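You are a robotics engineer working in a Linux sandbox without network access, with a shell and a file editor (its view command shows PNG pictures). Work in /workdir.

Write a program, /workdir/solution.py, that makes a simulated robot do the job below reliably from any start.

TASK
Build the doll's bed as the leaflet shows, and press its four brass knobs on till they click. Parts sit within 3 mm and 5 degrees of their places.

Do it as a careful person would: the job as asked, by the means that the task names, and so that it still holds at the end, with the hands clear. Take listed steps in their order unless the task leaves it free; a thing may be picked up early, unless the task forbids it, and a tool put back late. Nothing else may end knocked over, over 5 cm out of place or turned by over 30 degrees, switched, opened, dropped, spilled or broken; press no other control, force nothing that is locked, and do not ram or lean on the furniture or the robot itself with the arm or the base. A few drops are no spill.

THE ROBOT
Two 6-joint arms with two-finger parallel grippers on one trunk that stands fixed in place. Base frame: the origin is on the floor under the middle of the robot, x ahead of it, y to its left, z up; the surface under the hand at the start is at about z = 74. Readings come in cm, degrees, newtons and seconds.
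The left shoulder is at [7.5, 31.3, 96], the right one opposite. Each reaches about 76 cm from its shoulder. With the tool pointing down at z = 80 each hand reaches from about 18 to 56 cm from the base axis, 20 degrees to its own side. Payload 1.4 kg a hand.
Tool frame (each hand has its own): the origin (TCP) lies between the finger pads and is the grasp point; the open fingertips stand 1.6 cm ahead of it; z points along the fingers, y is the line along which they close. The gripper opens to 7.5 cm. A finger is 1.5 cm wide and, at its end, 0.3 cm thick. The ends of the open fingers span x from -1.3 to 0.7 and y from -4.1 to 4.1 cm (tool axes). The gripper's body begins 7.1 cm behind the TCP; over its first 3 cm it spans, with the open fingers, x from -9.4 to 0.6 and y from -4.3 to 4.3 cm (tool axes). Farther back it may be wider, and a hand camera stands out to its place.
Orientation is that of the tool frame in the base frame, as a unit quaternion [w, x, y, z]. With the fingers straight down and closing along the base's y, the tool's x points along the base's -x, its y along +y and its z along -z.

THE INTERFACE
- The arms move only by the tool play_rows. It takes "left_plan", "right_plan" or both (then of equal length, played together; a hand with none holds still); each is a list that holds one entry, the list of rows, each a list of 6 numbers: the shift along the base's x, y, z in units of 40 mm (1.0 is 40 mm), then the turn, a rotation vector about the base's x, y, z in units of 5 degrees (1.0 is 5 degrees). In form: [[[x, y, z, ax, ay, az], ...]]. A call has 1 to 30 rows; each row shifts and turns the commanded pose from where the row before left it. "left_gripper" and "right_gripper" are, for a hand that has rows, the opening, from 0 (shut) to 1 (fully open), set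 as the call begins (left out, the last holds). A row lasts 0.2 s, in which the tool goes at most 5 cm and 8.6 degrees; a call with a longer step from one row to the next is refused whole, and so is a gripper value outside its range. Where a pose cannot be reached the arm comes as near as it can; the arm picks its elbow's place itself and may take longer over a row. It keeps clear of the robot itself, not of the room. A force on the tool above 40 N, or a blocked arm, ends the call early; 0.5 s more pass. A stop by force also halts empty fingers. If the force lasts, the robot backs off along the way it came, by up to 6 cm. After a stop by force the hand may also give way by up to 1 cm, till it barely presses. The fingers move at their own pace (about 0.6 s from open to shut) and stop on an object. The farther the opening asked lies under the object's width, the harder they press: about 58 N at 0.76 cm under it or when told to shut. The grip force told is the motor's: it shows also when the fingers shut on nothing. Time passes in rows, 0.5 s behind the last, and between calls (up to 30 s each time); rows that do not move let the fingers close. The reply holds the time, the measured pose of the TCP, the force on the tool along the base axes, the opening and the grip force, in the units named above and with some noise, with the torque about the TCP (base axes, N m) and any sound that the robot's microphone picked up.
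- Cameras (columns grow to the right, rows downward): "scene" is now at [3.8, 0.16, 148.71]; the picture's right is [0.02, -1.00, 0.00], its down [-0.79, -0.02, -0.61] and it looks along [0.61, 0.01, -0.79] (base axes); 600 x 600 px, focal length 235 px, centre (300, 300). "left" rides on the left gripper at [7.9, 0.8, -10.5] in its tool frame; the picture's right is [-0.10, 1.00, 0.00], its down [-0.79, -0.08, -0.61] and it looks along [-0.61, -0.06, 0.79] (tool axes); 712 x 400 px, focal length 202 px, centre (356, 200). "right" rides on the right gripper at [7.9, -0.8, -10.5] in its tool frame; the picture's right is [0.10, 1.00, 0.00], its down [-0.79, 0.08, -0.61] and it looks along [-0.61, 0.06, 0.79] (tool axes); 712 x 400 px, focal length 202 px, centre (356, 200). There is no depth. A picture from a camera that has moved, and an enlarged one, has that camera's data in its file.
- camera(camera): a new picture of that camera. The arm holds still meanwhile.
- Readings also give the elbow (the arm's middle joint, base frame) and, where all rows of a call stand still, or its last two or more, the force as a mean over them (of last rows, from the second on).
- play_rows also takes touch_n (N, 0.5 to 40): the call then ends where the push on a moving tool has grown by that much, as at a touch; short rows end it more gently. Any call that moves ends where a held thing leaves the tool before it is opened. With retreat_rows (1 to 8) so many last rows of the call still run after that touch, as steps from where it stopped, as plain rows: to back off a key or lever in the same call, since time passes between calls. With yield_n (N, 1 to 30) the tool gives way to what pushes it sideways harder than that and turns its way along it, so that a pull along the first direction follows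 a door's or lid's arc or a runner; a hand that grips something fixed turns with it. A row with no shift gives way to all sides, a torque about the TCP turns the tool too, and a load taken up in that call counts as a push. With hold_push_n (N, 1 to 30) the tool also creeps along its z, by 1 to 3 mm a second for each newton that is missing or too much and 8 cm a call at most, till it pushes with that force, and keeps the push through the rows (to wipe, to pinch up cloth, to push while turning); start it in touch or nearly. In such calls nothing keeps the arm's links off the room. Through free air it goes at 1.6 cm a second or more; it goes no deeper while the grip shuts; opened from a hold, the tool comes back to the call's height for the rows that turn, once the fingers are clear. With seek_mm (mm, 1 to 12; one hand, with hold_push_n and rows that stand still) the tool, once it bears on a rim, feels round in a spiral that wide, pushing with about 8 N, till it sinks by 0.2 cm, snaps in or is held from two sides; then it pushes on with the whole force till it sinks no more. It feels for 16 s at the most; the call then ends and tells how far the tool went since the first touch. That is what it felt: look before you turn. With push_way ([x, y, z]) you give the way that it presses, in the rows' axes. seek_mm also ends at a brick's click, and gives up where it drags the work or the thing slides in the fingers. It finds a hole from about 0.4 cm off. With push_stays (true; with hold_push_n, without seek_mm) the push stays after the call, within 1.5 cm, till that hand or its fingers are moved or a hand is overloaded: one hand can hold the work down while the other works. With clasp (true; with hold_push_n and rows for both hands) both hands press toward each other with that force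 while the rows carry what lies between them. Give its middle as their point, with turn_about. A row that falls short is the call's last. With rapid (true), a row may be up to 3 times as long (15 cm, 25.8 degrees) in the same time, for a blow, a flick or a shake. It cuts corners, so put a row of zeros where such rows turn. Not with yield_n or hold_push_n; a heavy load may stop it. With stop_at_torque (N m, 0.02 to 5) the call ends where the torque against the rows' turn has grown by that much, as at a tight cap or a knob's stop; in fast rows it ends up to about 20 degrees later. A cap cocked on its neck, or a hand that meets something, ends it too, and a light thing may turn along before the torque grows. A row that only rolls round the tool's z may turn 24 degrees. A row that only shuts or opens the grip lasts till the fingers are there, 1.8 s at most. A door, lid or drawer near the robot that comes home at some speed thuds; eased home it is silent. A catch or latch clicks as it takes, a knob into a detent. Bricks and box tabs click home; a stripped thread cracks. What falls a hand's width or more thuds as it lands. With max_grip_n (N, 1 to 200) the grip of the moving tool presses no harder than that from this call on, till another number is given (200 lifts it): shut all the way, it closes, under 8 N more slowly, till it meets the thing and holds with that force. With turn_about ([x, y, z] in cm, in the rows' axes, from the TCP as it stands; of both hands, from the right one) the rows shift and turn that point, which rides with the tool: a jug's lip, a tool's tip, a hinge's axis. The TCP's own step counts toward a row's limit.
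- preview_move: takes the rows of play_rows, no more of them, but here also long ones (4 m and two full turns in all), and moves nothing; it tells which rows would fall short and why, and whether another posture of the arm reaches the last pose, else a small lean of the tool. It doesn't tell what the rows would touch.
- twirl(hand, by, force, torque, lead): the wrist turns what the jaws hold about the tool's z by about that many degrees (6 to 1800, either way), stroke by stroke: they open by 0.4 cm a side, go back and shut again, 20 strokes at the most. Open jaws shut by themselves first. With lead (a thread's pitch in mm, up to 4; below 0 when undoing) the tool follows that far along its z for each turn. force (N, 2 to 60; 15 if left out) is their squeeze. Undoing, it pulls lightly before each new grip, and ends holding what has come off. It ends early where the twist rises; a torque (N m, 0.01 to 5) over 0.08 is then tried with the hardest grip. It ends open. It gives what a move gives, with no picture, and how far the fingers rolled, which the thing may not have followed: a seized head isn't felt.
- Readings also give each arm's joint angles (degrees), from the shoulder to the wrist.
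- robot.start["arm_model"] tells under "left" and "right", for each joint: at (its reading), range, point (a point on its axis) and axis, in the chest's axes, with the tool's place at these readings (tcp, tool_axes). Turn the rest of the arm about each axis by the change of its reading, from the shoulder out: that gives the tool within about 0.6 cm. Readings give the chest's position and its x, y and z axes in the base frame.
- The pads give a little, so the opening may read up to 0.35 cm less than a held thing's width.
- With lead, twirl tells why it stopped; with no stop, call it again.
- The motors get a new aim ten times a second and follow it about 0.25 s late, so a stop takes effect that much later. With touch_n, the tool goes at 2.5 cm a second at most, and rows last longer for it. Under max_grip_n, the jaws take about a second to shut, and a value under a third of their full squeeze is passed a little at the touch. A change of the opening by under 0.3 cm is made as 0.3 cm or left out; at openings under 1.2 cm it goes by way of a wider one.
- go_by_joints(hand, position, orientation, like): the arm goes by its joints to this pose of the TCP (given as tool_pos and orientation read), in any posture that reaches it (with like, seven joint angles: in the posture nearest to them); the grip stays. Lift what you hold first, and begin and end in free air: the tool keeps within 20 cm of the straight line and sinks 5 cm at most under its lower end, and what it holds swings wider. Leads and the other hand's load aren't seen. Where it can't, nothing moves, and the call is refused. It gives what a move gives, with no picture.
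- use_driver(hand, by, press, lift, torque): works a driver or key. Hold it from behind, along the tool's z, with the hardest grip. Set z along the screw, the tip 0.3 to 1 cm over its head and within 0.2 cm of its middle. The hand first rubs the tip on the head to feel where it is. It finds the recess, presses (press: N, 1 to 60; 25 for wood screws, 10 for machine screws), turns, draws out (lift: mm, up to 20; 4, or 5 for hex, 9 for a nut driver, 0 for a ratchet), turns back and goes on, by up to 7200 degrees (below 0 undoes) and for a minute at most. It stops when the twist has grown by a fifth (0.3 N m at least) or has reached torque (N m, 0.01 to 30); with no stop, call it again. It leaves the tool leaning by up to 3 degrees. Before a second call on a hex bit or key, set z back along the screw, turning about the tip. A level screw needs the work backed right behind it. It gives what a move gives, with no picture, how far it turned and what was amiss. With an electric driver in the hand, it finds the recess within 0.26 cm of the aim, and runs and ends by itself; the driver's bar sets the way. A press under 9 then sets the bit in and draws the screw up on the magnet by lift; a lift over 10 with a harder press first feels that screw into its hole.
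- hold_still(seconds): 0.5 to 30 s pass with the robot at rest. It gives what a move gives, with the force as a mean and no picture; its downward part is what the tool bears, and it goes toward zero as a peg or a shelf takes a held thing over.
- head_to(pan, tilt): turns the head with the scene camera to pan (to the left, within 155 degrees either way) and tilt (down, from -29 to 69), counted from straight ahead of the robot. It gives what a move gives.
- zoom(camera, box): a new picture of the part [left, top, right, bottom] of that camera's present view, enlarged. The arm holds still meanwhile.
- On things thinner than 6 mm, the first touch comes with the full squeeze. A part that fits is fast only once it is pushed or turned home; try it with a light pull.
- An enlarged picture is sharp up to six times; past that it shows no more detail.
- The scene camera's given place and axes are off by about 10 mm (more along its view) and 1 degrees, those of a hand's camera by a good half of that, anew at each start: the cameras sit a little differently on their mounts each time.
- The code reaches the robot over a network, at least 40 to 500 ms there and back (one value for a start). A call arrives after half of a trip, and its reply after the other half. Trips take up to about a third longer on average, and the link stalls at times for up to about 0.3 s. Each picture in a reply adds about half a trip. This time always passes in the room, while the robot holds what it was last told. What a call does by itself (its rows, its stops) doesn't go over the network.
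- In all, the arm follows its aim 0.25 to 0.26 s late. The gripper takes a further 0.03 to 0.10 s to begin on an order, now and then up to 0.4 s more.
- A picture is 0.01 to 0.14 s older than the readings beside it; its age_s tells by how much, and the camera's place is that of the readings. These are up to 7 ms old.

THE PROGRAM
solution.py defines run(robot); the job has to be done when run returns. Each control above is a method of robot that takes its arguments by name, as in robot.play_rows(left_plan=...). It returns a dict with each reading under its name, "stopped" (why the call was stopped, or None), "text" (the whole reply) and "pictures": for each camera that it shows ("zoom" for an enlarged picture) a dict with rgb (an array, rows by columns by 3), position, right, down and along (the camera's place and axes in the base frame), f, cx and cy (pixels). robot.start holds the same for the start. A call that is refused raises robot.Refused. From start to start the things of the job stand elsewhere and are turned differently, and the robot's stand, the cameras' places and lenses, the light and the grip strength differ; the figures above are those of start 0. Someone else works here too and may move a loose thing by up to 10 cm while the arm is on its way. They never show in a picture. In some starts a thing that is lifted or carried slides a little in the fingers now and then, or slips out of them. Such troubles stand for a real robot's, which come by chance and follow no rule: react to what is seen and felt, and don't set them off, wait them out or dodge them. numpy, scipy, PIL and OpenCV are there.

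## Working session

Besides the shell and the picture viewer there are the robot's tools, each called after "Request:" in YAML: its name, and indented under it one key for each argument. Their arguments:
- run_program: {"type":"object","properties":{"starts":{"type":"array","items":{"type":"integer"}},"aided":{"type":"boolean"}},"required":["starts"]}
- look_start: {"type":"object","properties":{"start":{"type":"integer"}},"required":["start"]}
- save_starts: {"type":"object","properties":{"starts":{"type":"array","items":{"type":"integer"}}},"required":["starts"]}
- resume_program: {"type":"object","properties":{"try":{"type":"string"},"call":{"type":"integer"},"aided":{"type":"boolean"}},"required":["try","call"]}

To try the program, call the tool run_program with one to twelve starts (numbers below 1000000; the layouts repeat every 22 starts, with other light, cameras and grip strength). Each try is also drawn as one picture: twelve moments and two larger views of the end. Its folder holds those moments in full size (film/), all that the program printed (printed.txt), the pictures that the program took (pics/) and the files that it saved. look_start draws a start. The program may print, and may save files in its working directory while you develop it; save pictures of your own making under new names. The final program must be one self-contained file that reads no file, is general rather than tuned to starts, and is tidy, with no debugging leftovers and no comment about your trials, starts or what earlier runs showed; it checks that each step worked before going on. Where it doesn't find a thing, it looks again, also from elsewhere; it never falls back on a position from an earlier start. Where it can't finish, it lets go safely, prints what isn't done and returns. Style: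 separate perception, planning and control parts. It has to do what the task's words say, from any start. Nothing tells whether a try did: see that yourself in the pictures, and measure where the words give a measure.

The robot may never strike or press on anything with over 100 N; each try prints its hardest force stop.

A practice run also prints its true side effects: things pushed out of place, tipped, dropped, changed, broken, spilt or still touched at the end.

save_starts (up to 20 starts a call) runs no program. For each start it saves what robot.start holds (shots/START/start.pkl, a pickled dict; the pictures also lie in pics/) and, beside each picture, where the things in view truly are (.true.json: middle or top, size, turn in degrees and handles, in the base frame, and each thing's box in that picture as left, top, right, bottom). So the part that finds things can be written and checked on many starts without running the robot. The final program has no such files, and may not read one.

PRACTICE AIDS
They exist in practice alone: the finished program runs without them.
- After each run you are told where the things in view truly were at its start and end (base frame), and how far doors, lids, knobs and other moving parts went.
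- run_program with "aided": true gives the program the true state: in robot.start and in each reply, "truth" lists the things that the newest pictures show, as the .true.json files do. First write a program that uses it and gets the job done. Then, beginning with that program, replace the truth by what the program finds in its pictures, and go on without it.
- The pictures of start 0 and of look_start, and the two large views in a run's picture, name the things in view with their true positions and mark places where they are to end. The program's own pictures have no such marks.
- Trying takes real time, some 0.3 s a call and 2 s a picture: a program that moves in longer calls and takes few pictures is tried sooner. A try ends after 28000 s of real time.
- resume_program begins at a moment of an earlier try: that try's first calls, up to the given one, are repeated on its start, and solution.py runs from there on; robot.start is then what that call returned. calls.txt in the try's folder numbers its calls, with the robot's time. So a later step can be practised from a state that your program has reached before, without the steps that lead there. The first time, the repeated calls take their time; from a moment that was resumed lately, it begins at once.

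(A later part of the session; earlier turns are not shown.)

```bash
cd /workdir && cat src/g_plan.py
```

```text
# ======================================================================================
# Planning: reach, clearance, routes and the order of moves
# ======================================================================================

class Carry:
    """One pick and put: the tool's pose at the pick, and the part's pose when let go."""

    def __init__(self, part, arm, grasp, pick, release, cost):
        self.part, self.arm, self.grasp, self.pick, self.release = part, arm, grasp, pick, release
        self.cost, self.settled = cost, None


def cheapest(carries):
    return min((carry for carry in carries if carry), key=lambda carry: carry.cost, default=None)


def gap_between(part, bodies):
    balls = part.solid.balls
    return (box_gaps(part.pose(balls[:, :3]), bodies) - balls[:, 3]).min()


def stacked(poses):
    return np.array([pose.p for pose in poses]), np.array([pose.R for pose in poses])


def chained(a, b):
    """Each pose of one stack chained with each of another."""
    return (a[0][..., None, :] + np.einsum("...ij,nj->...ni", a[1], b[0]), a[1][..., None, :, :] @ b[1])


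class Planner:
    LIFT, LOW_LIFT = 5.0, 2.8
    PLAY = 0.55
    JOINT_MARGIN = np.array([4, 4, 15, 4, 4, 4])
    TRANSIT_GAP = 2.2
    BEAM = screen((-6, 6, -10, 10, 0, 70))  # along the scene camera's line of sight

    def __init__(self, world):
        self.world = world
        behind = BOARD_HALF[0] + 2
        keep_out = screen((behind, 70, -25, 25, -1, 8), (behind + 2, 70, -25, 25, -1, 27),
                          (behind + 2, 70, -80, 80, -1, 4), (-60, 70, -100, -70, -1, 100))
        self.fixtures = [Frame(Pose(), world.board, keep_out),
                         Frame(Pose(), None, screen(*(np.transpose(b).ravel() for b in TRUNK_BOXES)))]
        self.slots = []

    def obstacles(self, *without):
        return [thing for thing in self.world.things if thing not in without] + self.fixtures

    def ghosts(self, slots):
        """The parts that the bed still lacks, as bodies in their places."""
        return [Frame(slot.pose, None, SOLIDS[slot.kind]) for slot in slots if slot.part is None]

    def _gaps(self, centres, radii, obstacles, floor):
        """Least distance of each set of balls from the obstacles and from what they stand on."""
        flat = centres.reshape(-1, 3)
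        low, high = flat.min(0), flat.max(0)
        near = [body for body in obstacles if norm(np.clip(middle := body.pose(body.solid.centre), low, high) - middle)
                < body.solid.radius + 10]
        gaps = box_gaps(centres, near)
        if floor:
            table = centres[..., 2] - self.world.board.pose.p[2] + BOARD_THICK
            gaps = np.minimum(gaps, np.minimum(table, box_gaps(centres, [self.world.board])) + 0.15)
        return (gaps - radii).min(-1)

    def clearance(self, arm, q, opening, obstacles, load=None, floor=True):
        """Least gap of the arm at these readings; its bulkier parts count as larger than they are."""
        places, axes = arm.calibration.chain(q)
        hand = gripper_balls(opening)
        hand[:, 3] += 0.5 * (hand[:, 2] < -4.5)
        if load is not None:
            hand = np.vstack([hand, np.c_[load.local(load.solid.balls[:, :3]), load.solid.balls[:, 3]]])
        sets = [(places[-1], axes[-1], hand)] + [(places[k], axes[k], balls + (0, 0, 0, 1))
                                                 for k, balls in LINK_BALLS.items()]
        centres = np.concatenate([p[..., None, :] + balls[:, :3] @ np.swapaxes(R, -1, -2) for p, R, balls in sets], -2)
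        return self._gaps(centres, np.concatenate([balls[:, 3] for *_, balls in sets]), obstacles, floor)

    def _strain(self, arm, q):
        room = np.minimum(q - arm.linkage.low, arm.linkage.high - q) - self.JOINT_MARGIN
        room = np.nan_to_num(room, nan=-1).min(-1)
        return np.where(room > 0, ramp(room, 14, 0), np.inf)

    def rate(self, arm, p, R, opening, rise, obstacles=None):
        """Cost of coming down by `rise` to each tool pose; without obstacles, a quick estimate."""
        cost = np.full(p.shape[:-1], np.inf)
        corners = box(-0.5, 0.6, -opening / 2, opening / 2, TIP_Z, TIP_Z)[::2]
        corners = np.vstack([corners, box(-9.8, 0.6, -4.9, 4.9, -5.4, -5.4)[::2], (12, 0, -10.5)])
        lowest = p[..., 2] + (R[..., 2, :] @ corners.T).min(-1)
        pick = (lowest > floor_at(self.world.board, p[..., 0], p[..., 1]) - 0.9 * (obstacles is not None)) & (R[..., 2, 2] < 0.3)
        p, R = p[pick], R[pick]
        qs = [arm.calibration.solve(p + EZ * rise * share, R) for share in (0, 1)]
        own = np.maximum(*(self._strain(arm, q) for q in qs))
        own += ramp(np.linalg.norm(p - arm.linkage.base, axis=1), 40, 70)
        within = np.isfinite(own)
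        if obstacles is not None and within.any():
            low, high = (q[within] for q in qs)
            gap = self.clearance(arm, np.array([low, (2 * low + high) / 3, high]), opening, obstacles).min(0)
            own[within] += np.where(gap > 0.2, 2 * ramp(gap, 0.55, 0.2), np.inf)
        cost[pick] = own
        return cost

    def options(self, arm, kind, grasps, poses, rise, obstacles=None, picking=False):
        """For each pose of a part and each grasp: the least cost, and the symmetry that gives it."""
        turns, extra = zip(*symmetries(kind))
        p, R = chained(chained(stacked(poses), stacked(turns)),
                       stacked([grasp.approach if picking else grasp.local for grasp in grasps]))
        widths = np.array([grasp.span if picking else grasp.width for grasp in grasps])
        cost = np.zeros(p.shape[:-1])
        for width in set(widths):
            same = widths == width
            cost[..., same] = self.rate(arm, p[:, :, same], R[:, :, same], width + 2 * self.PLAY, rise, obstacles)
        cost += np.array(extra)[:, None]
        return cost.min(1), cost.argmin(1)

    def picks(self, part, arm, grasps, obstacles, rise=LIFT):
        """The grasps that can take a part as it lies, each with its cost and tool pose, best first."""
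        if not grasps:
            return []
        cost, turn = self.options(arm, part.kind, grasps, [part.pose], rise, obstacles, picking=True)
        turns = symmetries(part.kind)
        return sorted(((c + grasp.cost, grasp, part.pose @ turns[k][0] @ grasp.approach)
                       for c, k, grasp in zip(cost[0], turn[0], grasps) if np.isfinite(c)), key=first)

    def _carry(self, part, arm, picks, pose, rise, obstacles):
        if not picks:
            return None
        put, turn = self.options(arm, part.kind, [grasp for _, grasp, _ in picks], [pose], rise, obstacles)
        k = np.argmin(total := put[0] + [cost for cost, _, _ in picks])
        release = pose @ symmetries(part.kind)[turn[0, k]][0]
        return Carry(part, arm, *picks[k][1:], release, total[k]) if np.isfinite(total[k]) else None

    @staticmethod
    def _grasps(part, rough):
        return (rough_grasps if rough else grasps_of)(part.kind, nearest_roll(part.kind, part.pose))

    def direct(self, part, slot, rough=False, ghosts=(), exact=True):
        """The cheapest way of taking a part to its slot in one grip, or None."""
        if rough and part.kind == "knob":
            return None
        grasps = self._grasps(part, rough)
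        at_pick, at_put = (self.obstacles(*w) + list(ghosts) if exact else None for w in ((), (part,)))
        return cheapest(self._carry(part, arm, self.picks(part, arm, grasps, at_pick), slot.pose,
                                    HOVER[part.kind], at_put) for arm in self.world.arms)

    def handle(self, part, ghosts=()):
        """The best grasp on a part of the bed, to press it or to shift it; or None."""
        grasps = pressing_grasps() if part.kind == "knob" else grasps_of(part.kind)
        return cheapest(Carry(part, arm, grasp, tool, part.pose, cost) for arm in self.world.arms for cost, grasp, tool
                        in self.picks(part, arm, grasps, self.obstacles() + list(ghosts), self.LOW_LIFT)[:1])

    def room_before(self, kind):
        """What the bed takes up on the felt by the time that parts of a kind have their turn."""
        if family(kind) in ("end", "rail"):
            return self.ghosts(self.slots[:{"tall end": 0, "short end": 1, "rail": 2}[kind]])
        middle = self.slots[0].pose.toward(self.slots[1].pose, 0.5)
        return [Frame(middle, None, screen((-9.6, 9.6, -16.1, 16.1, 0, 7.5)))] + self.ghosts(self.slots[:2])

    def _spots(self, part, obstacles, count=300):
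        """Free places on the felt, each as the pose of letting go, the pose after, and a cost."""
        random, board, solid = np.random.default_rng(0), self.world.board.pose, part.solid
        roll = nearest_roll(part.kind, part.pose)
        if part.kind == "knob":
            rolls, count = [(90, 90)], count // 2
        elif part.family == "end" or roll == 0:
            rolls = [(0, 0)]
        else:
            rolls = [(roll - 53 * np.sign(roll), roll - 90 * np.sign(roll)), (roll, roll)]
        tries = count * (60 if part.kind == "rail" else 15)
        middles = board(np.c_[random.uniform(2 - BOARD_HALF, BOARD_HALF - (7, 2), (tries, 2)), np.zeros(tries)])
        yaws = random.uniform(0, 360, tries)
        lying = resting(part.kind, rot(EX, rolls[0][1]), 0, 0, 0)
        spread = lying(solid.balls[:, :3]) @ np.swapaxes(spin(2, yaws), 1, 2)
        borne = middles[:, None] + spread * (0.7 if part.kind in ("slat", "rail") else 1)
        inside = np.all(np.abs(board.inv(borne)[..., :2]) < BOARD_HALF - 2, (1, 2))
        gaps = np.zeros(tries)
        gaps[inside] = (box_gaps((middles[:, None] + spread)[inside], obstacles) - solid.balls[:, 3]).min(1)
        spots = []
        for k in np.flatnonzero(gaps > (3.5 if len(rolls) > 1 else 1.8))[:count]:
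            poses = [resting(part.kind, rot(EZ, yaws[k]) @ rot(EX, angle), *middles[k])
                     for angle in rolls[k % len(rolls)]]
            spots.append((*poses, 1.5 * ramp(gaps[k], 6, 1.8)))
        return spots

    def park(self, part, slot, rough=False, for_long=False):
        """A carry to a free place from which the part goes best to its slot, or None."""
        arms, kind = self.world.arms, part.kind
        picks = [self.picks(part, arm, self._grasps(part, rough), self.obstacles()) for arm in arms]
        bed = self.room_before(kind) if for_long else []
        spots = self._spots(part, self.obstacles(part) + bed) if any(picks) and part.family != "panel" else []
        if not spots:
            return None
        release, settled, crowding = zip(*spots)
        earlier = self.ghosts(self.slots[:self.slots.index(slot)])
        fixed = self.obstacles(*self.world.loose(), self.world.holder) + earlier
        seated = Part(kind, slot.pose)
        puts = [self.picks(seated, arm, grasps_of(kind), fixed, HOVER[kind]) for arm in arms]

        def legs(ends, poses):
            cost = np.full((len(arms), len(poses)), np.inf)
            for k, (arm, own) in enumerate(zip(arms, ends)):
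                if own:
                    before, grasps, _ = zip(*own[:14])
                    cost[k] = (self.options(arm, kind, grasps, poses, self.LIFT)[0] + before).min(1)
            return cost

        there, onward = legs(picks, release), legs(puts, settled)
        handy = self.world.board.pose.p[0] - 10, 0
        detour = np.array([12 + norm(pose.p[:2] - handy) / 5 + abs(nearest_roll(kind, pose)) / 15 * (kind != "knob")
                           for pose in settled])
        estimate, best = there.min(0) + np.minimum(onward.min(0), detour) + crowding, None
        for k in np.argsort(estimate)[:40]:
            if estimate[k] >= (best.cost - 0.7 if best else np.inf):
                break
            a, b = there[:, k].argmin(), onward[:, k].argmin()
            carry = self._carry(part, arms[a], picks[a][:30], release[k], self.LIFT, self.obstacles(part))
            if carry:
                after = Part(kind, settled[k])
                again = self.picks(after, arms[b], [grasp for _, grasp, _ in puts[b]],
                                   self.obstacles(part) + earlier + [after])
                ahead = {grasp: cost - grasp.cost for cost, grasp, _ in puts[b]}
                carry.settled = settled[k]
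                carry.cost += min([detour[k]] + [cost + ahead[grasp] for cost, grasp, _ in again]) + crowding[k]
                best = cheapest((best, carry))
        return best

    def put_aside(self, part, arm):
        """A carry that takes a held part to a free place on the felt."""
        grasp, obstacles = Grasp(part.local.inv, arm.opening, 0), self.obstacles(part)
        spots = self._spots(part, obstacles + self.room_before(part.kind))
        cost, turn = self.options(arm, part.kind, [grasp], [spot[0] for spot in spots], self.LIFT, obstacles)
        k = np.argmin(cost[:, 0] + [spot[2] for spot in spots])
        carry = Carry(part, arm, grasp, None, spots[k][0] @ symmetries(part.kind)[turn[k, 0]][0], cost[k, 0])
        carry.settled = spots[k][1]
        return carry

    def next_carry(self, parts, slot, for_long=False):
        """The best next move toward filling a slot with one of these parts, or None."""
        best = None
        for parking, rough, extra in ((False, False, 0), (True, False, 2), (False, True, 2), (True, True, 5)):
            if best and best.cost < extra + 3 or for_long and not parking:
                continue
            carry = cheapest(self.park(part, slot, rough, for_long) if parking else self.direct(part, slot, rough)
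                             for part in parts)
            if carry:
                carry.cost += 2 * parking
            best = cheapest((best, carry))
        return best

    def in_the_way(self, part):
        """Whether a loose part lies in the bed's room, or so near that it couldn't be taken later."""
        room = self.room_before(part.kind)
        gap = gap_between(part, room)
        if part.family in ("panel", "holder") or gap > 12:
            return False
        if gap < (4 if part.family == "end" else 1.2):
            return True
        later = [slot for slot in self.slots if slot.kind == part.kind][0]
        before, grasps = self.ghosts(self.slots[:self.slots.index(later)]), self._grasps(part, False)
        now, then = (min([9] + [pick[0] for arm in self.world.arms
                                for pick in self.picks(part, arm, grasps, self.fixtures + bed)[:1]])
                     for bed in ([], before))
        return then > now + 3 or then == 9

    def choose_site(self):
        """Lays the bed along the board's near edge, where it takes the fewest moves to build."""
        board, ranked = self.world.board.pose, []
        for y in np.arange(-26, 26.1, 1.5):
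            self.slots = bed_slots(board @ Pose((10.4 - BOARD_HALF[0], y, 0)))
            if max(abs(slot.pose.p[1]) for slot in self.slots[:2]) < 40:
                ranked.append((self._site_cost(), self.slots))
        ranked.sort(key=first)
        best = (np.inf, ranked[0][1])
        for cost, self.slots in ranked:
            if cost < best[0]:
                best = min(best, (cost + self._reach_cost(), self.slots), key=first)
        self.slots = best[1]

    def _site_cost(self):
        cost = 0.0
        for thing in self.world.things:
            weight = {"rail": 8, "end": 0, "panel": 100, "holder": 100}.get(thing.family, 4)
            if weight:
                gap = gap_between(thing, self.room_before(thing.kind))
                cost += weight * ramp(gap, 3.0 if weight == 100 else 6.0, 1.2)
            slots = [slot for slot in self.slots if slot.kind == thing.kind]
            if slots and thing.family not in ("knob", "panel"):
                carry = self.direct(thing, slots[-1], exact=False)
                cost += min(carry.cost if carry else np.inf, 6)
        return cost

    def _reach_cost(self):
        """The cost of the steps that leave no choice: the far rail, the panels and the far knobs."""
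        ends, rail = self.ghosts(self.slots[:2]), Part("rail", self.slots[2].pose)
        costs = [min([60] + [pick[0] for arm in self.world.arms for pick in
                             self.picks(rail, arm, grasps_of("rail"), ends + self.fixtures, HOVER["rail"])[:1]])]
        things, self.world.parts = self.world.parts, self.world.loose("tall panel") + self.world.loose("short panel")
        for slot in self.slots[9:11]:
            for panel in self.world.loose(slot.kind):
                carry = self.direct(panel, slot, ghosts=ends)
                costs.append(carry.cost if carry else 15 if slot.kind == "tall panel" else 60)
                self.world.parts = [part for part in self.world.parts if part is not panel]
        for slot in self.slots[11:13]:
            carry = self.handle(Part("knob", slot.pose), ends)
            costs.append(1.5 * carry.cost if carry else 60)
        self.world.parts = things
        return sum(costs)

    def vantage(self, arm, pose, opening, load=None):
        """Joint angles at or near a tool pose, with room for the errors that only a look takes away."""
        offsets = np.mgrid[-3:3.1:1.5, -3:3.1:1.5, 0:4.1:2].reshape(3, -1).T
        offsets = offsets[np.argsort(np.linalg.norm(offsets, axis=1))]
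        q = arm.calibration.solve(pose.p + offsets * np.array([1, 0.5])[:, None, None], pose.R + 0 * offsets[..., None])
        within = np.all(arm.linkage.room(q) > 2, 0)
        if not within.any():
            return q[0, 0]
        gaps, midway = self.clearance(arm, q[:, within], opening, self.obstacles(load), load)
        merit = np.minimum(gaps, self.TRANSIT_GAP + 0.3) - 0.15 * np.linalg.norm(offsets[within], axis=1)
        return q[0, within][np.argmax(merit - 5 * (midway < min(gaps[0], 1.0) - 0.1))]

    def _other_arm(self, arm):
        return [body for other in self.world.arms if other is not arm for body in other.bodies]

    def lookout(self, arm, slot):
        """Joint angles from which the idle arm's camera sees a joint from the side, or None."""
        focus = joint_points(slot.kind, slot.gates[0]) + EZ * 0.3
        middle, side = focus.mean(0), np.sign(arm.linkage.base[1])
        bearing, height, away, roll = (values.ravel() for values in np.meshgrid(
            side * np.arange(45, 151, 15), (15, 25, 35, 47), (30, 38, 48, 60), (-45, 0, 45)))
        R = spin(2, bearing + 180) @ spin(1, 90 + height) @ spin(2, roll)
        ways, R = -R[..., 2], R @ rot(EY, 18)
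        eyes = middle + ways * away[:, None]
        q = arm.calibration.solve(eyes - R @ arm.camera.local.p, R)
        sight = unit(self.world.scene.pose.p - middle)
        merit = np.linalg.norm(cross(ways, sight), axis=1) * np.minimum(1, 42 / away) - 0.15 * self._strain(arm, q)
        q, eyes, merit = (values[np.isfinite(merit)] for values in (q, eyes, merit))
        if not len(q):
            return None
        working = self._other_arm(arm)
        screens = working + [part for part in self.world.parts
                             if part.slot and part.slot not in slot.supports]
        points, eyes = np.tile(focus, (len(q), 1)), np.repeat(eyes, len(focus), 0)
        hidden = np.any([body.solid.hides(body.pose.inv(points), body.pose.inv(eyes), 0.4) for body in screens], 0)
        merit -= 0.6 * hidden.reshape(len(q), -1).mean(1) + 0.0008 * np.abs(q - arm.q).max(1)
        lowered = [Frame(body.pose.shifted(-EZ * HOVER[slot.kind]), None, body.solid) for body in working]
        beam = Frame(Pose(middle, swing(EZ, sight)), None, self.BEAM)
        gaps = self.clearance(arm, q, arm.opening, self.obstacles() + working + lowered + [beam])
        merit -= 0.2 * ramp(gaps, 9, 5)
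        return q[np.argmax(np.where(gaps > 5, merit, -np.inf))] if gaps.max() > 5 else None

    def route(self, arm, goal, opening, load=None):
        """Joint waypoints from where the arm is to a goal, clear of everything; or None."""
        obstacles, start = self.obstacles(load) + self._other_arm(arm), arm.q
        ends = self.clearance(arm, np.array([start, goal]), opening, obstacles, load)
        tools = [arm.calibration.pose(q) for q in (start, goal)]

        def raised(q, tool):
            upward = [arm.calibration.solve(tool.p + EZ * rise, tool.R) for rise in (4, 9, 15, 22)]
            upward = [[node] for node in upward if arm.linkage.room(node) > 3]
            tipped = [nodes + [(nodes or [q])[0] - (0, angle, 0, 0, 0, 0)]
                      for nodes in [[]] + upward[:2] for angle in (12, 24, 36)]
            return [[q] + nodes for nodes in [[]] + upward + tipped]

        def shortfall(a, b):
            key = a.tobytes() + b.tobytes()
            if key not in checked:
                qs = np.linspace(a, b, int(np.abs(b - a).max() / 2) + 2)
                places = arm.calibration.chain(qs)[0][-1]
                needed = np.min([gap - 0.15 + 0.25 * np.maximum(np.linalg.norm(places - tool.p, axis=1) - 4, 0)
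                                 for gap, tool in zip(ends, tools)], 0)
                checked[key] = np.max(np.minimum(needed, self.TRANSIT_GAP)
                                      - self.clearance(arm, qs, opening, obstacles, load))
            return checked[key]

        checked, paths = {}, []
        for a, b in itertools.product(raised(start, tools[0]), raised(goal, tools[1])):
            paths += [a + b[::-1], a + [rest_joints(arm)] + b[::-1]]
        paths.sort(key=lambda path: np.sum(np.linalg.norm(np.diff(path, axis=0) * (1, 1, 1, .6, .5, .3), axis=1) + 5))
        for allowed in (0.0, 0.7):
            for path in paths:
                legs = sorted(zip(path, path[1:]), key=lambda leg: np.abs(leg[1] - leg[0]).max())
                if all(shortfall(a, b) <= allowed for a, b in legs):
                    return path[1:]
        return None


def rest_joints(arm):
    """Drawn back and up, so that the scene camera sees the whole board."""
    return np.array([5 * np.sign(arm.linkage.base[1]), -35, 85, 75, 0, 0.0])
```

```bash
cd /workdir && cat src/d_find.py; sed -n '/fill far rail/,$p' runs/013_start2/log.txt | cut -c1-220 | head -32
```

```text
# ======================================================================================
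# Perception: finding the board and the loose parts
# ======================================================================================

def camera_pose(picture):
    u, _, vt = np.linalg.svd(np.c_[picture["right"], picture["down"], picture["along"]])
    return Pose(picture["position"], u @ vt)


def ramp(value, low, high):
    return np.clip((value - low) / (high - low), 0, 1)


def green_view(picture, camera):
    """A view that shows only what is green."""
    red, green, blue = np.moveaxis(View(picture, camera).smooth, 2, 0)
    shade = 60 + 120 * ramp(green - red, -0.08, 0.04) * (green > blue - 0.1)
    return View({**picture, "rgb": np.dstack([shade] * 3).astype(np.uint8)}, camera)


def guess_board(green, level):
    """Where a rectangle of the board's size covers the most green."""
    xs, ys = np.arange(10, 105, 0.5), np.arange(-95, 95, 0.5)
    grid = np.stack(np.broadcast_arrays(xs[:, None], ys, level), -1)
    felt = cv2.remap(green.rgb[..., 0], green.project(grid)[0].astype(np.float32), None, cv2.INTER_LINEAR)
    felt = ramp(felt.astype(np.float32), 60, 180)
    span = np.arange(-52, 52.1, 0.5)
    offsets = np.stack(np.broadcast_arrays(span[:, None], span, 0), -1)
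    guesses = []
    for yaw in np.arange(-30, 30.1, 1.5):
        outside = np.max(np.abs(offsets @ rot(EZ, yaw))[..., :2] - BOARD_HALF, -1)
        kernel = (outside < 0) - 2.0 * ((outside > 0) & (outside < 3))
        score = cv2.filter2D(felt, -1, kernel, borderType=cv2.BORDER_CONSTANT)
        i, j = np.unravel_index(score.argmax(), score.shape)
        guesses.append((score[i, j], flat_pose(xs[i], ys[j], level, yaw)))
    return max(guesses, key=first)[1]


def mosaic(pictures, camera):
    """One view made of enlargements of the same camera, the first of them at the back."""
    f = max(picture["f"] for picture in pictures[1:])
    spans = [(np.array([(0, 0), picture["rgb"].shape[1::-1]]) - (picture["cx"], picture["cy"]))
             * f / picture["f"] for picture in pictures]
    low, high = np.min(spans[1:], (0, 1)), np.max(spans[1:], (0, 1))
    size = np.ceil(high - low).astype(int)
    rgb = np.zeros((size[1], size[0], 3), np.uint8)
    for picture, span in zip(pictures, spans):
        scale = f / picture["f"]
        warp = np.c_[scale * np.eye(2), span[0] - low + (scale - 1) / 2]
        cv2.warpAffine(picture["rgb"], warp, tuple(size), rgb, cv2.INTER_LINEAR, cv2.BORDER_TRANSPARENT)
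    return View({"rgb": rgb, "f": f, "cx": -low[0], "cy": -low[1]}, camera)


class Part(Frame):
    """A thing of the job, with the uncertainty of its pose in its parent's axes."""

    def __init__(self, kind, pose):
        super().__init__(pose, None, SOLIDS[kind])
        self.kind, self.family, self.slot = kind, family(kind), None
        self.doubt = on_table(0.1, 0.6)

    @property
    def middle(self):
        return self.pose(self.solid.centre)

    def corners(self, margin=0.0):
        return self.pose(self.solid.box(margin))


def floor_at(board, x, y):
    """Height of what lies under places: the felt, or the table beside it."""
    local = board.pose.inv(np.stack(np.broadcast_arrays(x, y, 0.0), -1))
    return board.pose.p[2] - BOARD_THICK * np.any(np.abs(local[..., :2]) > BOARD_HALF, -1)


def looseness(kind, pose, board):
    """How a resting part may differ from a rough guess; on the board's edge it may tilt."""
    solid = SOLIDS[kind]
    askew = np.ptp(floor_at(board, *pose(solid.box())[:, :2].T)) > 0
    if kind == "knob":
        tilt = 12 if askew or pose.tilt > 120 else 3
        return freedom((0.4, 0.4, 0.3 * askew), (tilt, tilt, 15))
    turn = np.radians(45 / solid.radius)
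    askew = askew and kind in ("slat", "rail")
    along = np.diag([1.1, 0.5, 0.4 * askew, 0.05 * askew, 0.6 * turn * askew, turn])
    return np.kron(np.eye(2), rot(EZ, pose.yaw)) @ along[:, along.any(0)]


class Finder:
    """Finds parts in one view: by colour and contrast first, then by fitting their edges."""

    NEUTRAL = 0.4
    SURE = 0.66

    def __init__(self, view, board, known, felt):
        self.view, self.board, self.known = view, board, list(known)
        self.colour = view.blurred(1.5)
        self.hidden = view.cover(self.known)
        red, green, blue = np.moveaxis(self.colour - felt.astype(np.float32), 2, 0)
        warm, yellow = red - green, green - blue
        self.materials = {"wood": ramp(warm, 0.16, 0.28) * ramp(warm, 0.85, 0.7),
                          "paint": ramp(green, 0.1, 0.35) * ramp(warm, 0.36, 0.27),
                          "heart": cv2.dilate(ramp(warm, 0.6, 0.8), np.ones((7, 7))),
                          "brass": ramp(yellow - 0.6 * warm, 0.08, 0.28) * ramp(warm, 0.1, 0.2)}

    def _at(self, image, points):
        pixels, depth = self.view.project(points)
        u, v = (np.clip(pixels[..., a] + 0.5, 0, self.view.size[a] - 1).astype(int) for a in (0, 1))
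        inside = (depth > 1) & (u > 0) & (v > 0) & (u < self.view.size[0] - 1) & (v < self.view.size[1] - 1)
        return image[v, u], inside & (self.hidden[v, u] == 0)

    def _rest(self, kind, R, x, y):
        in_holder = family(kind) == "panel" and R[2, 2] > 0.7
        return resting(kind, R, x, y, floor_at(self.board, x, y) + HOLDER_FLOOR * in_holder)

    @staticmethod
    def _probes(kind):
        """Points in a part, each with its material, and the line and girth that it has there."""
        if kind == "knob":
            return [(np.zeros(3), "brass", axis, np.full(3, 0.75))
                    for axis in (EX, EY, unit(EX + EY), unit(EX - EY))]
        if family(kind) == "panel":
            shoulder, _, tip = PANELS[kind]
            return [(EZ * (tip + 1.7), "heart", None, None)] + [
                (np.array([x, 0, z]), "paint", None, None)
                for x in (-6.5, 6.5, -3, 3) for z in (shoulder - 0.6, shoulder - 2)]
        probes = []
        for low, high in SOLIDS[kind].bulk:
            half, axis = (high - low) / 2, np.eye(3)[np.argmax(high - low)]
            for share in (0, -0.85, 0.85, -0.45, 0.45) if half.max() > 3 else ():
                probes.append(((low + high) / 2 + share * half * axis, "paint" if kind == "slat" else "wood",
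                               axis, half * (1 - axis)))
        return sorted(probes, key=lambda probe: abs(probe[0][0]))

    def proposals(self, kind, roll, places):
        """Poses of a part that lies in this way over one of the places, the likeliest first."""
        solid, probes = SOLIDS[kind], self._probes(kind)
        period = 360 if family(kind) in ("end", "panel") and roll else 180
        yaws = np.linspace(0, period, 1 if kind == "knob" else int(solid.high[0] * period / 32), endpoint=False)
        R = spin(2, yaws) @ rot(EX, roll)
        lying = self._rest(kind, rot(EX, roll), *self.board.pose.p[:2])
        height = lying(solid.centre)[2] - self.board.pose.p[2]
        middles = np.c_[places, floor_at(self.board, *places.T) + height]
        if roll == 0 or period == 180:
            like, shown = self._at(self.materials[probes[0][1]], middles + R[0] @ (probes[0][0] - solid.centre))
            middles = middles[(like > 0.3) | ~shown & self.view.shows(middles)]
        spot, turn = np.mgrid[:len(middles), :len(yaws)].reshape(2, -1)
        score = np.zeros(len(spot))
        for k, (point, material, axis, girth) in enumerate(probes):
            inner = middles[spot] + (R @ (point - solid.centre))[turn]
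            like, shown = self._at(self.materials[material], inner)
            if axis is not None:
                across = unit(cross((R @ axis)[turn], inner - self.view.camera.pose.p))
                reach = np.abs(np.einsum("na,nab->nb", across, R[turn])) @ girth + 0.7
                colour, stands_out = self._at(self.colour, inner)[0], 0
                for side in (-1, 1):
                    beside, free = self._at(self.colour, inner + side * across * reach[:, None])
                    contrast = ramp(np.linalg.norm(beside - colour, axis=1), 0.08, 0.4)
                    stands_out = stands_out + np.where(free, contrast, 0.7) / 2
                like = like * stands_out ** 2
            score += np.where(shown, like, self.NEUTRAL)
            keep = score > 0.07 + 0.38 * k
            spot, turn, score = spot[keep], turn[keep], score[keep]
        if kind in ("slat", "rail"):
            for beyond in (-1.2, -2.4, 1.2, 2.4):
                ends = middles[spot] + R[turn, :, 0] * (np.sign(beyond) * solid.high[0] + beyond)
                like, shown = self._at(self.materials[probes[0][1]], ends)
                score -= np.where(shown, like, self.NEUTRAL) * 0.25
        while len(score):
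            best = np.argmax(score)
            yield self._rest(kind, R[turn[best]], *middles[spot[best], :2])
            near = np.linalg.norm(middles[spot] - middles[spot[best]], axis=1) < 2.0
            keep = ~(near & (np.abs(wrap(yaws[turn] - yaws[turn[best]], period)) < 15))
            spot, turn, score = spot[keep], turn[keep], score[keep]

    def overlap(self, pose):
        """How well a knob's outline covers the brass about it."""
        pieces = [self.view.project(pose(piece))[0] for piece in SOLIDS["knob"].pieces]
        reach = 2.1 * self.view.f / self.view.project(pose.p)[1]
        corner, scale = self.view.project(pose.p)[0] - reach, 24 / reach
        warp = np.c_[scale * np.eye(2), -scale * corner]
        brass, hidden = (cv2.warpAffine(image, warp, (48, 48)) for image in (self.materials["brass"], self.hidden))
        brass = ndimage.binary_fill_holes(cv2.morphologyEx(brass, cv2.MORPH_CLOSE, np.ones((5, 5))) > 0.4)
        drawn = np.zeros((48, 48), np.uint8)
        for pixels in pieces:
            cv2.fillConvexPoly(drawn, cv2.convexHull(((pixels - corner) * scale * 16).astype(np.int32)), 1, shift=4)
        drawn, seen = drawn > 0, hidden == 0
        return np.sum(drawn & brass & seen) / (np.sum((drawn | brass) & seen) + 10)

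    def weigh(self, kind, pose, search=True):
        """Fits a part from a rough guess; returns its merit and its pose."""
        body = Frame(pose, None, SOLIDS[kind])
        fit = Fit([self.view], [body], {body: looseness(kind, pose, self.board)}, self.known,
                  4 if kind == "knob" else 8)
        if search:
            fit.search(tries=700, most=120)
        fit.refine((5, 3) if search else (6, 3))
        merit = fit.quality() - 0.004 * fit.x @ fit.x
        return (0.35 * merit + 0.65 * self.overlap(body.pose) if kind == "knob" else merit), body.pose

    def identify(self, kind, pose):
        """Tries each way in which the part could lie at about this pose; returns the best."""
        x, y, _ = middle = pose(SOLIDS[kind].centre)
        if kind in ("slat", "rail"):
            guesses = [self._rest(kind, rot(EZ, pose.yaw) @ rot(EX, roll), x, y) for roll in ROLLS[kind]]
            return max((self.weigh(kind, guess) for guess in guesses), key=first)
        if kind != "knob":
            return self.weigh(kind, pose)
        middle = self._brass_middle(middle)
        guesses = []
        for roll, step in zip(ROLLS[kind], (20, 360, 120)):
            for yaw in range(0, 360, step):
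                guess = self._rest(kind, rot(EZ, yaw) @ rot(EX, roll), x, y)
                spot = self.view.on_level(middle, guess(KNOB_BULK)[2])
                guesses.append(guess.shifted(spot - guess(KNOB_BULK)))
        guesses.sort(key=lambda guess: -self.overlap(guess))
        return max((self.weigh(kind, guess, False) for guess in guesses[:8]), key=first)

    def _brass_middle(self, point):
        """The pixel in the middle of the patch of brass near a point."""
        pixel, depth = self.view.project(point)
        disc = np.mgrid[-10:11, -10:11].reshape(2, -1).T / 10
        disc = disc[np.sum(disc ** 2, 1) <= 1] * 2.0 * self.view.f / depth
        for _ in range(3):
            brass = cv2.remap(self.materials["brass"], (pixel + disc)[None].astype(np.float32), None,
                              cv2.INTER_LINEAR)[0]
            pixel = pixel + brass @ disc / (brass.sum() + 1)
        return pixel

    def collides(self, kind, pose):
        """Whether a part at this pose would share its room with a known one."""
        balls = SOLIDS[kind].balls
        return any(np.mean(box_gaps(pose(balls[:, :3]), [other]) < 0.3 * balls[:, 3]) > 0.2
                   for other in self.known if isinstance(other, Part))

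    def find(self, kind, count, places, rolls=None, patience=6):
        """Up to `count` parts of a kind over the places; they join the known bodies."""
        found = []
        for roll in rolls or ROLLS[family(kind)][:1]:
            misses = 0
            for pose in self.proposals(kind, roll, places):
                if len(found) == count or misses > patience:
                    break
                if self.collides(kind, pose):
                    continue
                merit, pose = self.identify(kind, pose) if kind == "knob" else self.weigh(kind, pose)
                if merit > 0.35 and kind in ("slat", "rail"):
                    merit, pose = max((merit, pose), self.identify(kind, pose), key=first)
                if merit > self.SURE and not self.collides(kind, pose):
                    found.append(Part(kind, pose))
                    self.known.append(found[-1])
                    self.hidden |= self.view.cover(found[-1:])
                else:
                    misses += 1
        return found


def felt_colour(view, board):
    """The felt's log colour in a view, by which the other colours are judged."""
    spots = board.pose(np.mgrid[-16:17:2, -42:43:2, 0:1].reshape(3, -1).T)
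    u, v = view.project(spots[view.shows(spots)])[0].astype(int).T
    colours = view.blurred(1.5)[v, u]
    return np.median(colours[np.argsort(colours[:, 0] - colours[:, 1])[:len(colours) // 2 + 1]], 0)
 127  203.4 ---- fill far rail
 127  203.4  MOVE rail (52.91,20.01,74.90 y-1.2 t0.0) -> park (48.34,-7.23,74.90 y6.0 t0.0) left cost 4.8 rough False lean 30
 128  210.2   mv r 20 d [-10.09 -42.82 -25.12  20.37  31.91  81.81] e [-0.4  -0.83 -0.32  0.01 -0.4  -0.5 ]
 129  215.1   mv l 19 d [ -6.28  -0.27   6.51 -22.29 -62.2  -86.57] e [ 0.01 -0.13  0.04 -0.89 -0.06  0.09]
 130  215.1    FIT#23 v1 q0.88 | tool 0.15,0.4  0.1s
 130  215.1   inspect True rail (52.75,20.19,77.90 y-0.5 t180.0) moved 3.01,180 T[52.5, 20.2, 76.4] y0.0 t0 d[-0.25  0.01  0.  ]
 130  215.1   SETBACK the rail lies otherwise than thought
 130  215.1 ---- take_stock
 131  220.7  mv l 17 d [ 17.94 -65.82 -19.56  59.18   3.09  11.37] e [ 0.65 -1.02  0.19 -0.19  0.65  0.49]
 131  220.7  SURVEY
 135  220.7   FIT#24 v1 q0.84 | bed 0.38,0.1 | T(46.53,5.06,74.90 y-0.7 t0.0) S[-0.04  0.04] 0.1  0.2s
 135  220.7 ---- fill far rail
 135  220.7  MOVE rail (52.97,15.49,74.90 y-0.5 t0.0) -> park (48.34,-7.23,74.90 y6.0 t0.0) left cost 4.9 rough False lean 30
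 136  227.5   mv l 18 d [-24.49  70.17  13.99 -54.76  -6.77 -17.87] e [-0.2   0.03 -0.12 -0.47 -0.29  0.05]
 137  227.5    FIT#25 v1 q0.87 | tool 0.07,0.3  0.1s
 137  227.5   inspect True rail (52.88,15.47,77.90 y-0.6 t180.0) moved 3.00,180 T[52.5, 15.5, 76.4] y0.0 t0 d[-0.38  0.03  0.  ]
 137  227.5   SETBACK the rail lies otherwise than thought
 137  227.5 ---- take_stock
 138  232.9  mv l 18 d [ 24.04 -69.18 -14.07  55.42   6.42  17.32] e [ 0.09 -0.61 -0.11  0.33  0.22  0.08]
 138  232.9  SURVEY
 142  232.9   FIT#26 v1 q0.83 | bed 0.20,0.1 | T(46.53,5.06,74.90 y-0.7 t0.0) S[-0.03  0.05] 0.1  0.2s
 142  232.9 ---- fill far rail
 142  232.9  SETBACK no rail was within reach
 142  232.9 ---- take_stock
 142  232.9  SURVEY
 146  232.9   FIT#27 v1 q0.83 | bed 0.00,0.0 | T(46.53,5.07,74.90 y-0.7 t0.0) S[-0.03  0.04] 0.2  0.2s
 146  232.9 ---- fill far rail
 146  232.9  SETBACK no rail was within reach
 146  232.9 END undone ["the far rail isn't in", "the near rail isn't in"]
```

View /workdir/runs/013_start1/film.png

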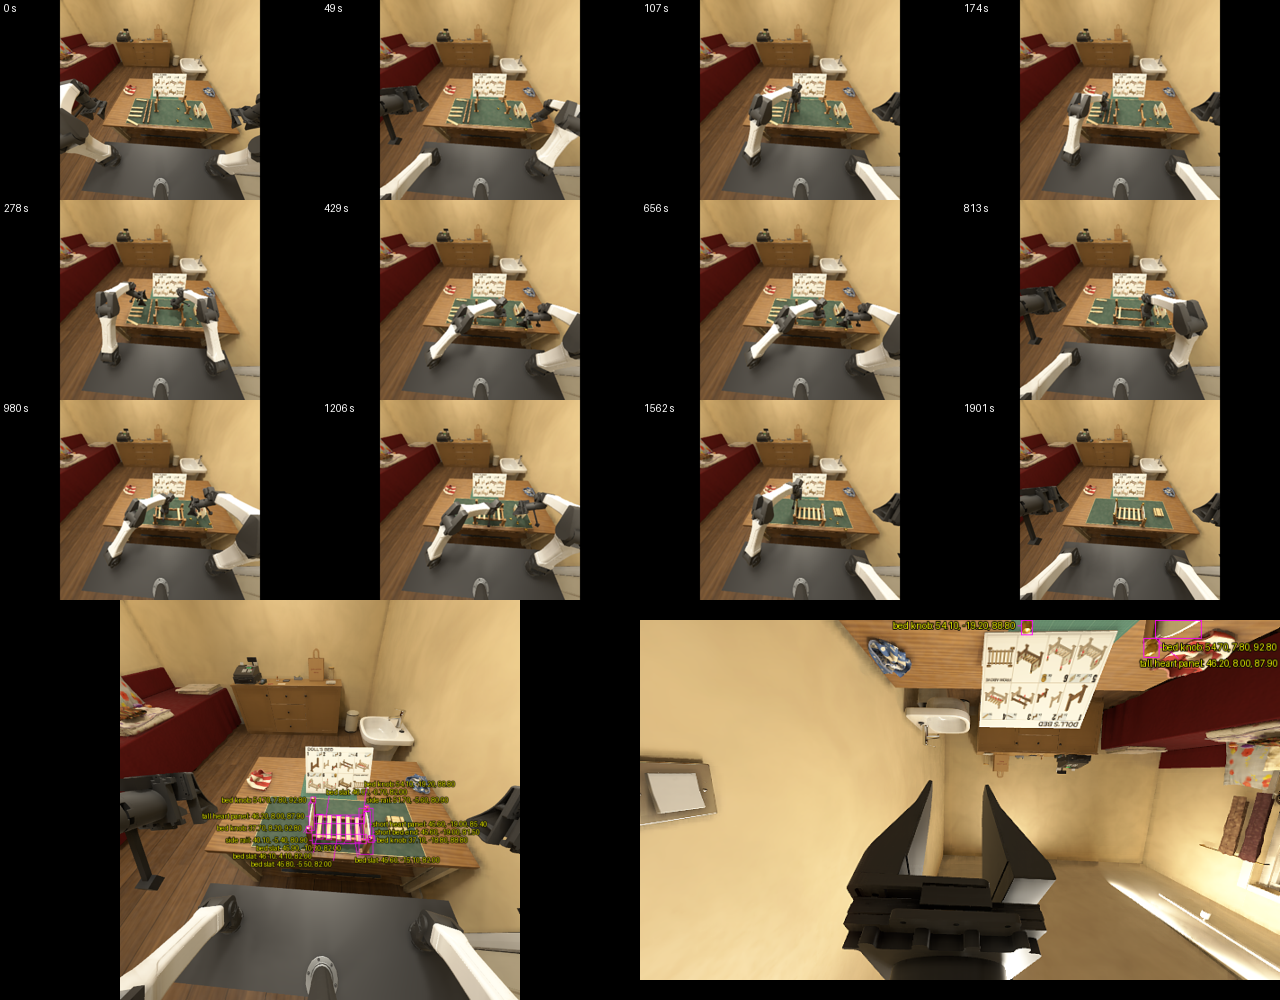

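```bash
cd /workdir && grep -E "SETBACK|----|MOVE|CONFIRM|FORGET|!!|END|ENTER|PRESS|SQUARE|lookout" runs/013_start1/log.txt | cut -c1-150 | sed 's/ slot (.*T\[/ T[/' | awk '{ if ($3=="ENTER") {e=e substr($4,1,1)} else { if (e!="") print "      ENTER", e; e=""; print } }' | cut -c1-130 | grep -v -e "----" | head -120
```

```text
  17   30.2  MOVE knob (40.91,-15.38,76.00 y-65.6 t88.6) -> park (39.78,-47.04,76.00 y-113.9 t90.0) right cost 3.6 rough False lea
  28   54.8  MOVE knob (56.12,-18.27,76.00 y-35.3 t96.2) -> park (37.40,-32.37,76.00 y111.8 t90.0) right cost 7.8 rough True lean 
  31   61.9   SETBACK a pose is out of reach
  36   68.0  MOVE knob (56.50,-17.98,76.00 y-35.3 t87.7) -> park (39.37,-35.77,76.00 y79.0 t90.0) right cost 8.0 rough True lean 3
  47   94.0  MOVE tall end (61.14,7.56,74.90 y-0.7 t0.0) -> tall end (46.43,7.18,74.90 y-0.7 t0.0) left cost 2.1 rough False lean 
  71  122.8   CONFIRM True tall end (46.49,7.13,74.90 y-0.8 t0.0) T[46.4, 8.0, 83.5] y-90.0 t0 d[-0.09  0.87 -0.03]
  71  122.8  MOVE short end (60.18,-26.28,74.90 y4.7 t0.0) -> short end (46.12,-19.86,74.90 y-0.8 t0.0) right cost 1.3 rough False
  78  140.9   lookout [-22.3   29.79  66.57  67.63  32.92  66.4 ]
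 103  159.7   CONFIRM True short end (45.99,-19.83,74.90 y-1.3 t0.0) T[46.3, -18.9, 81.5] y-90.0 t0 d[ 0.31  0.93
 103  159.7  MOVE rail (52.65,19.18,74.90 y179.1 t0.0) -> park (47.90,-3.13,74.90 y-3.9 t0.0) left cost 4.9 rough False lean 15
 114  187.8  MOVE rail (47.90,-3.13,74.90 y-3.9 t0.0) -> far rail (51.98,-6.46,79.25 y89.1 t0.0) right cost 1.8 rough False lean 3
 123  213.2   lookout [-1.35 41.78 69.57 66.57 55.48 91.14]
      ENTER TT
 214  293.5   CONFIRM True far rail (52.09,-6.39,79.31 y89.3 t0.2) T[52.2, -5.5, 80.9] y90.0 t0 d[0.12 0.89 0.09]
 214  293.5  MOVE rail (52.76,14.72,74.90 y179.1 t0.0) -> near rail (40.47,-6.22,79.25 y-90.9 t0.0) left cost 2.6 rough False lean
 222  319.7   lookout [-17.38   9.03 117.67  62.51 -54.31 -98.34]
      ENTER FFFFTFFFT
 667  720.0   CONFIRM True near rail (40.26,-6.35,79.28 y88.1 t0.4) T[40.4, -5.5, 80.9] y-91.0 t0 d[0.13 0.85 0.12
 667  720.0  MOVE slat (45.08,28.79,74.90 y85.7 t0.0) -> slat 5 (46.35,3.11,81.09 y-1.4 t0.0) left cost 0.9 rough False lean 30
 676  751.1   lookout [-15.01  12.34 105.97  67.67 -54.62 -93.95]
      ENTER T
 711  777.2   CONFIRM True slat 5 (46.32,3.33,81.21 y-1.3 t0.4) T[46.3, 4.1, 82.0] y179.0 t0 d[-0.02  0.78  0.04]
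 712  783.8  SQUARE short end right -0.36
 752  820.9  CONFIRM True short end (45.86,-19.69,74.90 y-1.3 t0.0) T[46.1, -18.9, 81.5] y-91.0 t0 d[ 0.24  0.79 
 752  820.9  MOVE slat (50.16,30.17,74.90 y88.8 t0.0) -> park (49.54,-4.84,74.90 y-5.3 t0.0) left cost 6.2 rough False lean 30
 755  832.3   SETBACK the slat isn't where it was
 760  837.9  MOVE slat (41.78,27.36,74.90 y87.0 t0.0) -> park (43.02,17.16,74.90 y14.8 t0.0) left cost 5.7 rough False lean 15
 771  864.5  MOVE slat (43.02,17.16,74.90 y-165.2 t0.0) -> slat 1 (45.97,-15.84,81.05 y-1.2 t0.0) right cost 3.0 rough False lean 
 784  895.4   lookout [-1.33 26.02 87.79 63.82 54.83 91.11]
      ENTER T
 813  917.8   CONFIRM True slat 1 (45.87,-15.93,81.21 y-1.4 t0.5) T[46.1, -15.1, 82.0] y-1.0 t0 d[0.23 0.84 0.04]
 813  917.8  MOVE slat (55.32,30.14,74.90 y89.4 t0.0) -> slat 4 (46.30,-1.53,81.12 y-1.2 t0.0) left cost 1.3 rough False lean 15
 823  950.0   lookout [  1.58  11.12 100.95  55.52 -42.27 -69.65]
      ENTER FFFFFT
 947 1046.4   CONFIRM True slat 4 (46.24,-1.37,81.19 y-1.4 t0.3) T[46.3, -0.7, 82.0] y179.0 t0 d[0.06 0.67 0.06]
 947 1046.4  MOVE slat (37.64,31.25,74.70 y66.4 t0.9) -> slat 2 (46.05,-11.02,81.12 y-1.5 t0.0) left cost 2.5 rough False lean 42
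 955 1069.9   lookout [-14.18  17.91  91.79  74.18 -44.73 -92.09]
      ENTER FFT
1043 1137.1   CONFIRM True slat 2 (46.15,-10.98,81.24 y-1.6 t0.0) T[46.3, -10.2, 82.0] y179.0 t0 d[0.15 0.78 0.01
1044 1144.9  SQUARE short end right 0.46
1068 1168.8  CONFIRM True short end (45.83,-19.76,74.90 y-2.1 t0.0) T[46.1, -19.0, 81.5] y-91.0 t0 d[ 0.27  0.76 
1068 1168.8  MOVE slat (67.96,28.06,74.90 y83.9 t0.0) -> slat 3 (46.14,-6.21,81.16 y-1.8 t0.0) left cost 9.2 rough True lean 43
1076 1194.0   lookout [-11.51  18.96  98.41  64.26 -50.66 -36.03]
      ENTER T
1110 1217.7   CONFIRM True slat 3 (46.15,-6.15,81.14 y-1.9 t0.1) T[46.2, -5.5, 82.0] y-1.0 t0 d[0.05 0.65 0.11]
1110 1217.7  MOVE tall panel (52.88,-41.61,75.50 y178.6 t0.0) -> tall panel (46.52,7.35,82.35 y-1.7 t0.0) right cost 1.9 rough Fal
1117 1240.9   lookout [ 15.93 -45.45 145.94  36.85  49.42  94.2 ]
      ENTER T
1182 1299.7   CONFIRM True tall panel (46.60,7.11,82.42 y-0.7 t0.4) T[46.4, 8.0, 87.9] y-90.0 t0 d[-0.17  0.88 -0.0
1183 1306.1  SQUARE short end right -0.31
1205 1327.7  CONFIRM True short end (45.66,-19.69,74.90 y-1.8 t0.0) T[46.0, -18.9, 81.5] y-91.0 t0 d[ 0.34  0.79 
1205 1327.7  MOVE short panel (53.00,-36.64,75.50 y-1.0 t0.0) -> short panel (45.66,-19.69,82.35 y-1.8 t0.0) right cost 0.5 rough 
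1212 1341.7   lookout [-7.14 22.38 79.71 66.95 53.52 81.01]
      ENTER T
1265 1390.0   CONFIRM True short panel (45.73,-19.63,82.40 y-1.8 t0.1) T[46.0, -18.9, 85.4] y-91.0 t0 d[ 0.27  0.
1265 1390.0  MOVE knob (39.43,-47.30,76.00 y-152.1 t86.8) -> park (38.30,-46.59,76.00 y16.1 t90.0) right cost 7.3 rough False lean
1277 1420.8  MOVE knob (38.30,-46.59,76.00 y-28.9 t90.0) -> far knob of the tall end (55.07,7.21,93.16 y28.3 t0.0) right cost 2.7 
1288 1448.6   lookout [ 12.52   1.18 102.17  52.2   50.71  64.24]
      ENTER FFFFT
1423 1547.2   CONFIRM True far knob of the tall end (55.08,7.05,93.23 y-1.5 t1.1) T[55.0, 7.9, 92.9] y152.0 t0 d[-0
1424 1554.4  PRESS (55.08,7.05,93.23 y-1.5 t1.1) left lean 36
1435 1567.9    !! play_rows None heard: snap
1438 1573.0  PRESSED 1
1442 1573.0  MOVE knob (39.62,-35.05,76.00 y-103.3 t90.3) -> park (38.30,-46.59,76.00 y16.1 t90.0) right cost 4.0 rough False lean
1455 1601.2  MOVE knob (38.30,-46.59,76.00 y-28.9 t90.0) -> far knob of the short end (54.23,-19.89,89.16 y28.2 t0.0) right cost 0
1465 1626.7   lookout [-11.11   9.85  96.96  38.93  46.39  51.73]
      ENTER T
1509 1659.1   CONFIRM True far knob of the short end (54.14,-19.98,89.20 y-1.6 t2.1) T[54.5, -19.1, 88.9] y-169.0
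1510 1665.3  PRESS (54.14,-19.98,89.20 y-1.6 t2.1) right lean 21
1525 1684.5    !! play_rows None heard: snap
1528 1689.0  PRESSED 2
1531 1689.0  MOVE knob (43.98,-29.56,76.00 y-42.0 t90.4) -> park (38.30,-46.59,76.00 y16.1 t90.0) right cost 4.5 rough False lean 
1548 1716.5  MOVE knob (38.30,-46.59,76.00 y-28.9 t90.0) -> near knob of the tall end (37.90,7.82,93.16 y28.3 t0.0) right cost 0.9
1558 1742.2   lookout [ 12.67 -26.99 109.54  80.37  42.03  69.58]
      ENTER T
1586 1761.1   CONFIRM True near knob of the tall end (38.10,7.38,93.24 y-1.3 t0.8) T[38.0, 8.2, 92.9] y-163.0 t0 d[
1587 1768.2  PRESS (38.10,7.38,93.24 y-1.3 t0.8) left lean 10
1603 1789.0    !! play_rows None heard: snap
1606 1793.1  PRESSED 3
1609 1793.1  MOVE knob (33.78,-41.97,75.10 y-5.4 t90.2) -> park (39.21,-42.06,76.00 y9.0 t90.0) right cost 4.9 rough False lean 15
1625 1823.6  MOVE knob (39.21,-42.06,76.00 y-36.0 t90.0) -> near knob of the short end (37.08,-19.45,89.16 y-46.6 t0.0) right cost
1633 1845.5   lookout [ -8.91   2.52 102.98  61.02  53.38  77.67]
      ENTER T
1673 1873.3   CONFIRM True near knob of the short end (37.23,-19.56,89.16 y-1.3 t0.5) T[37.1, -18.8, 88.9] y124.0
1674 1880.2  PRESS (37.23,-19.56,89.16 y-1.3 t0.5) right lean 10
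1683 1892.4    !! play_rows None heard: snap
1686 1896.5  PRESSED 4
1690 1901.3 END undone []
```

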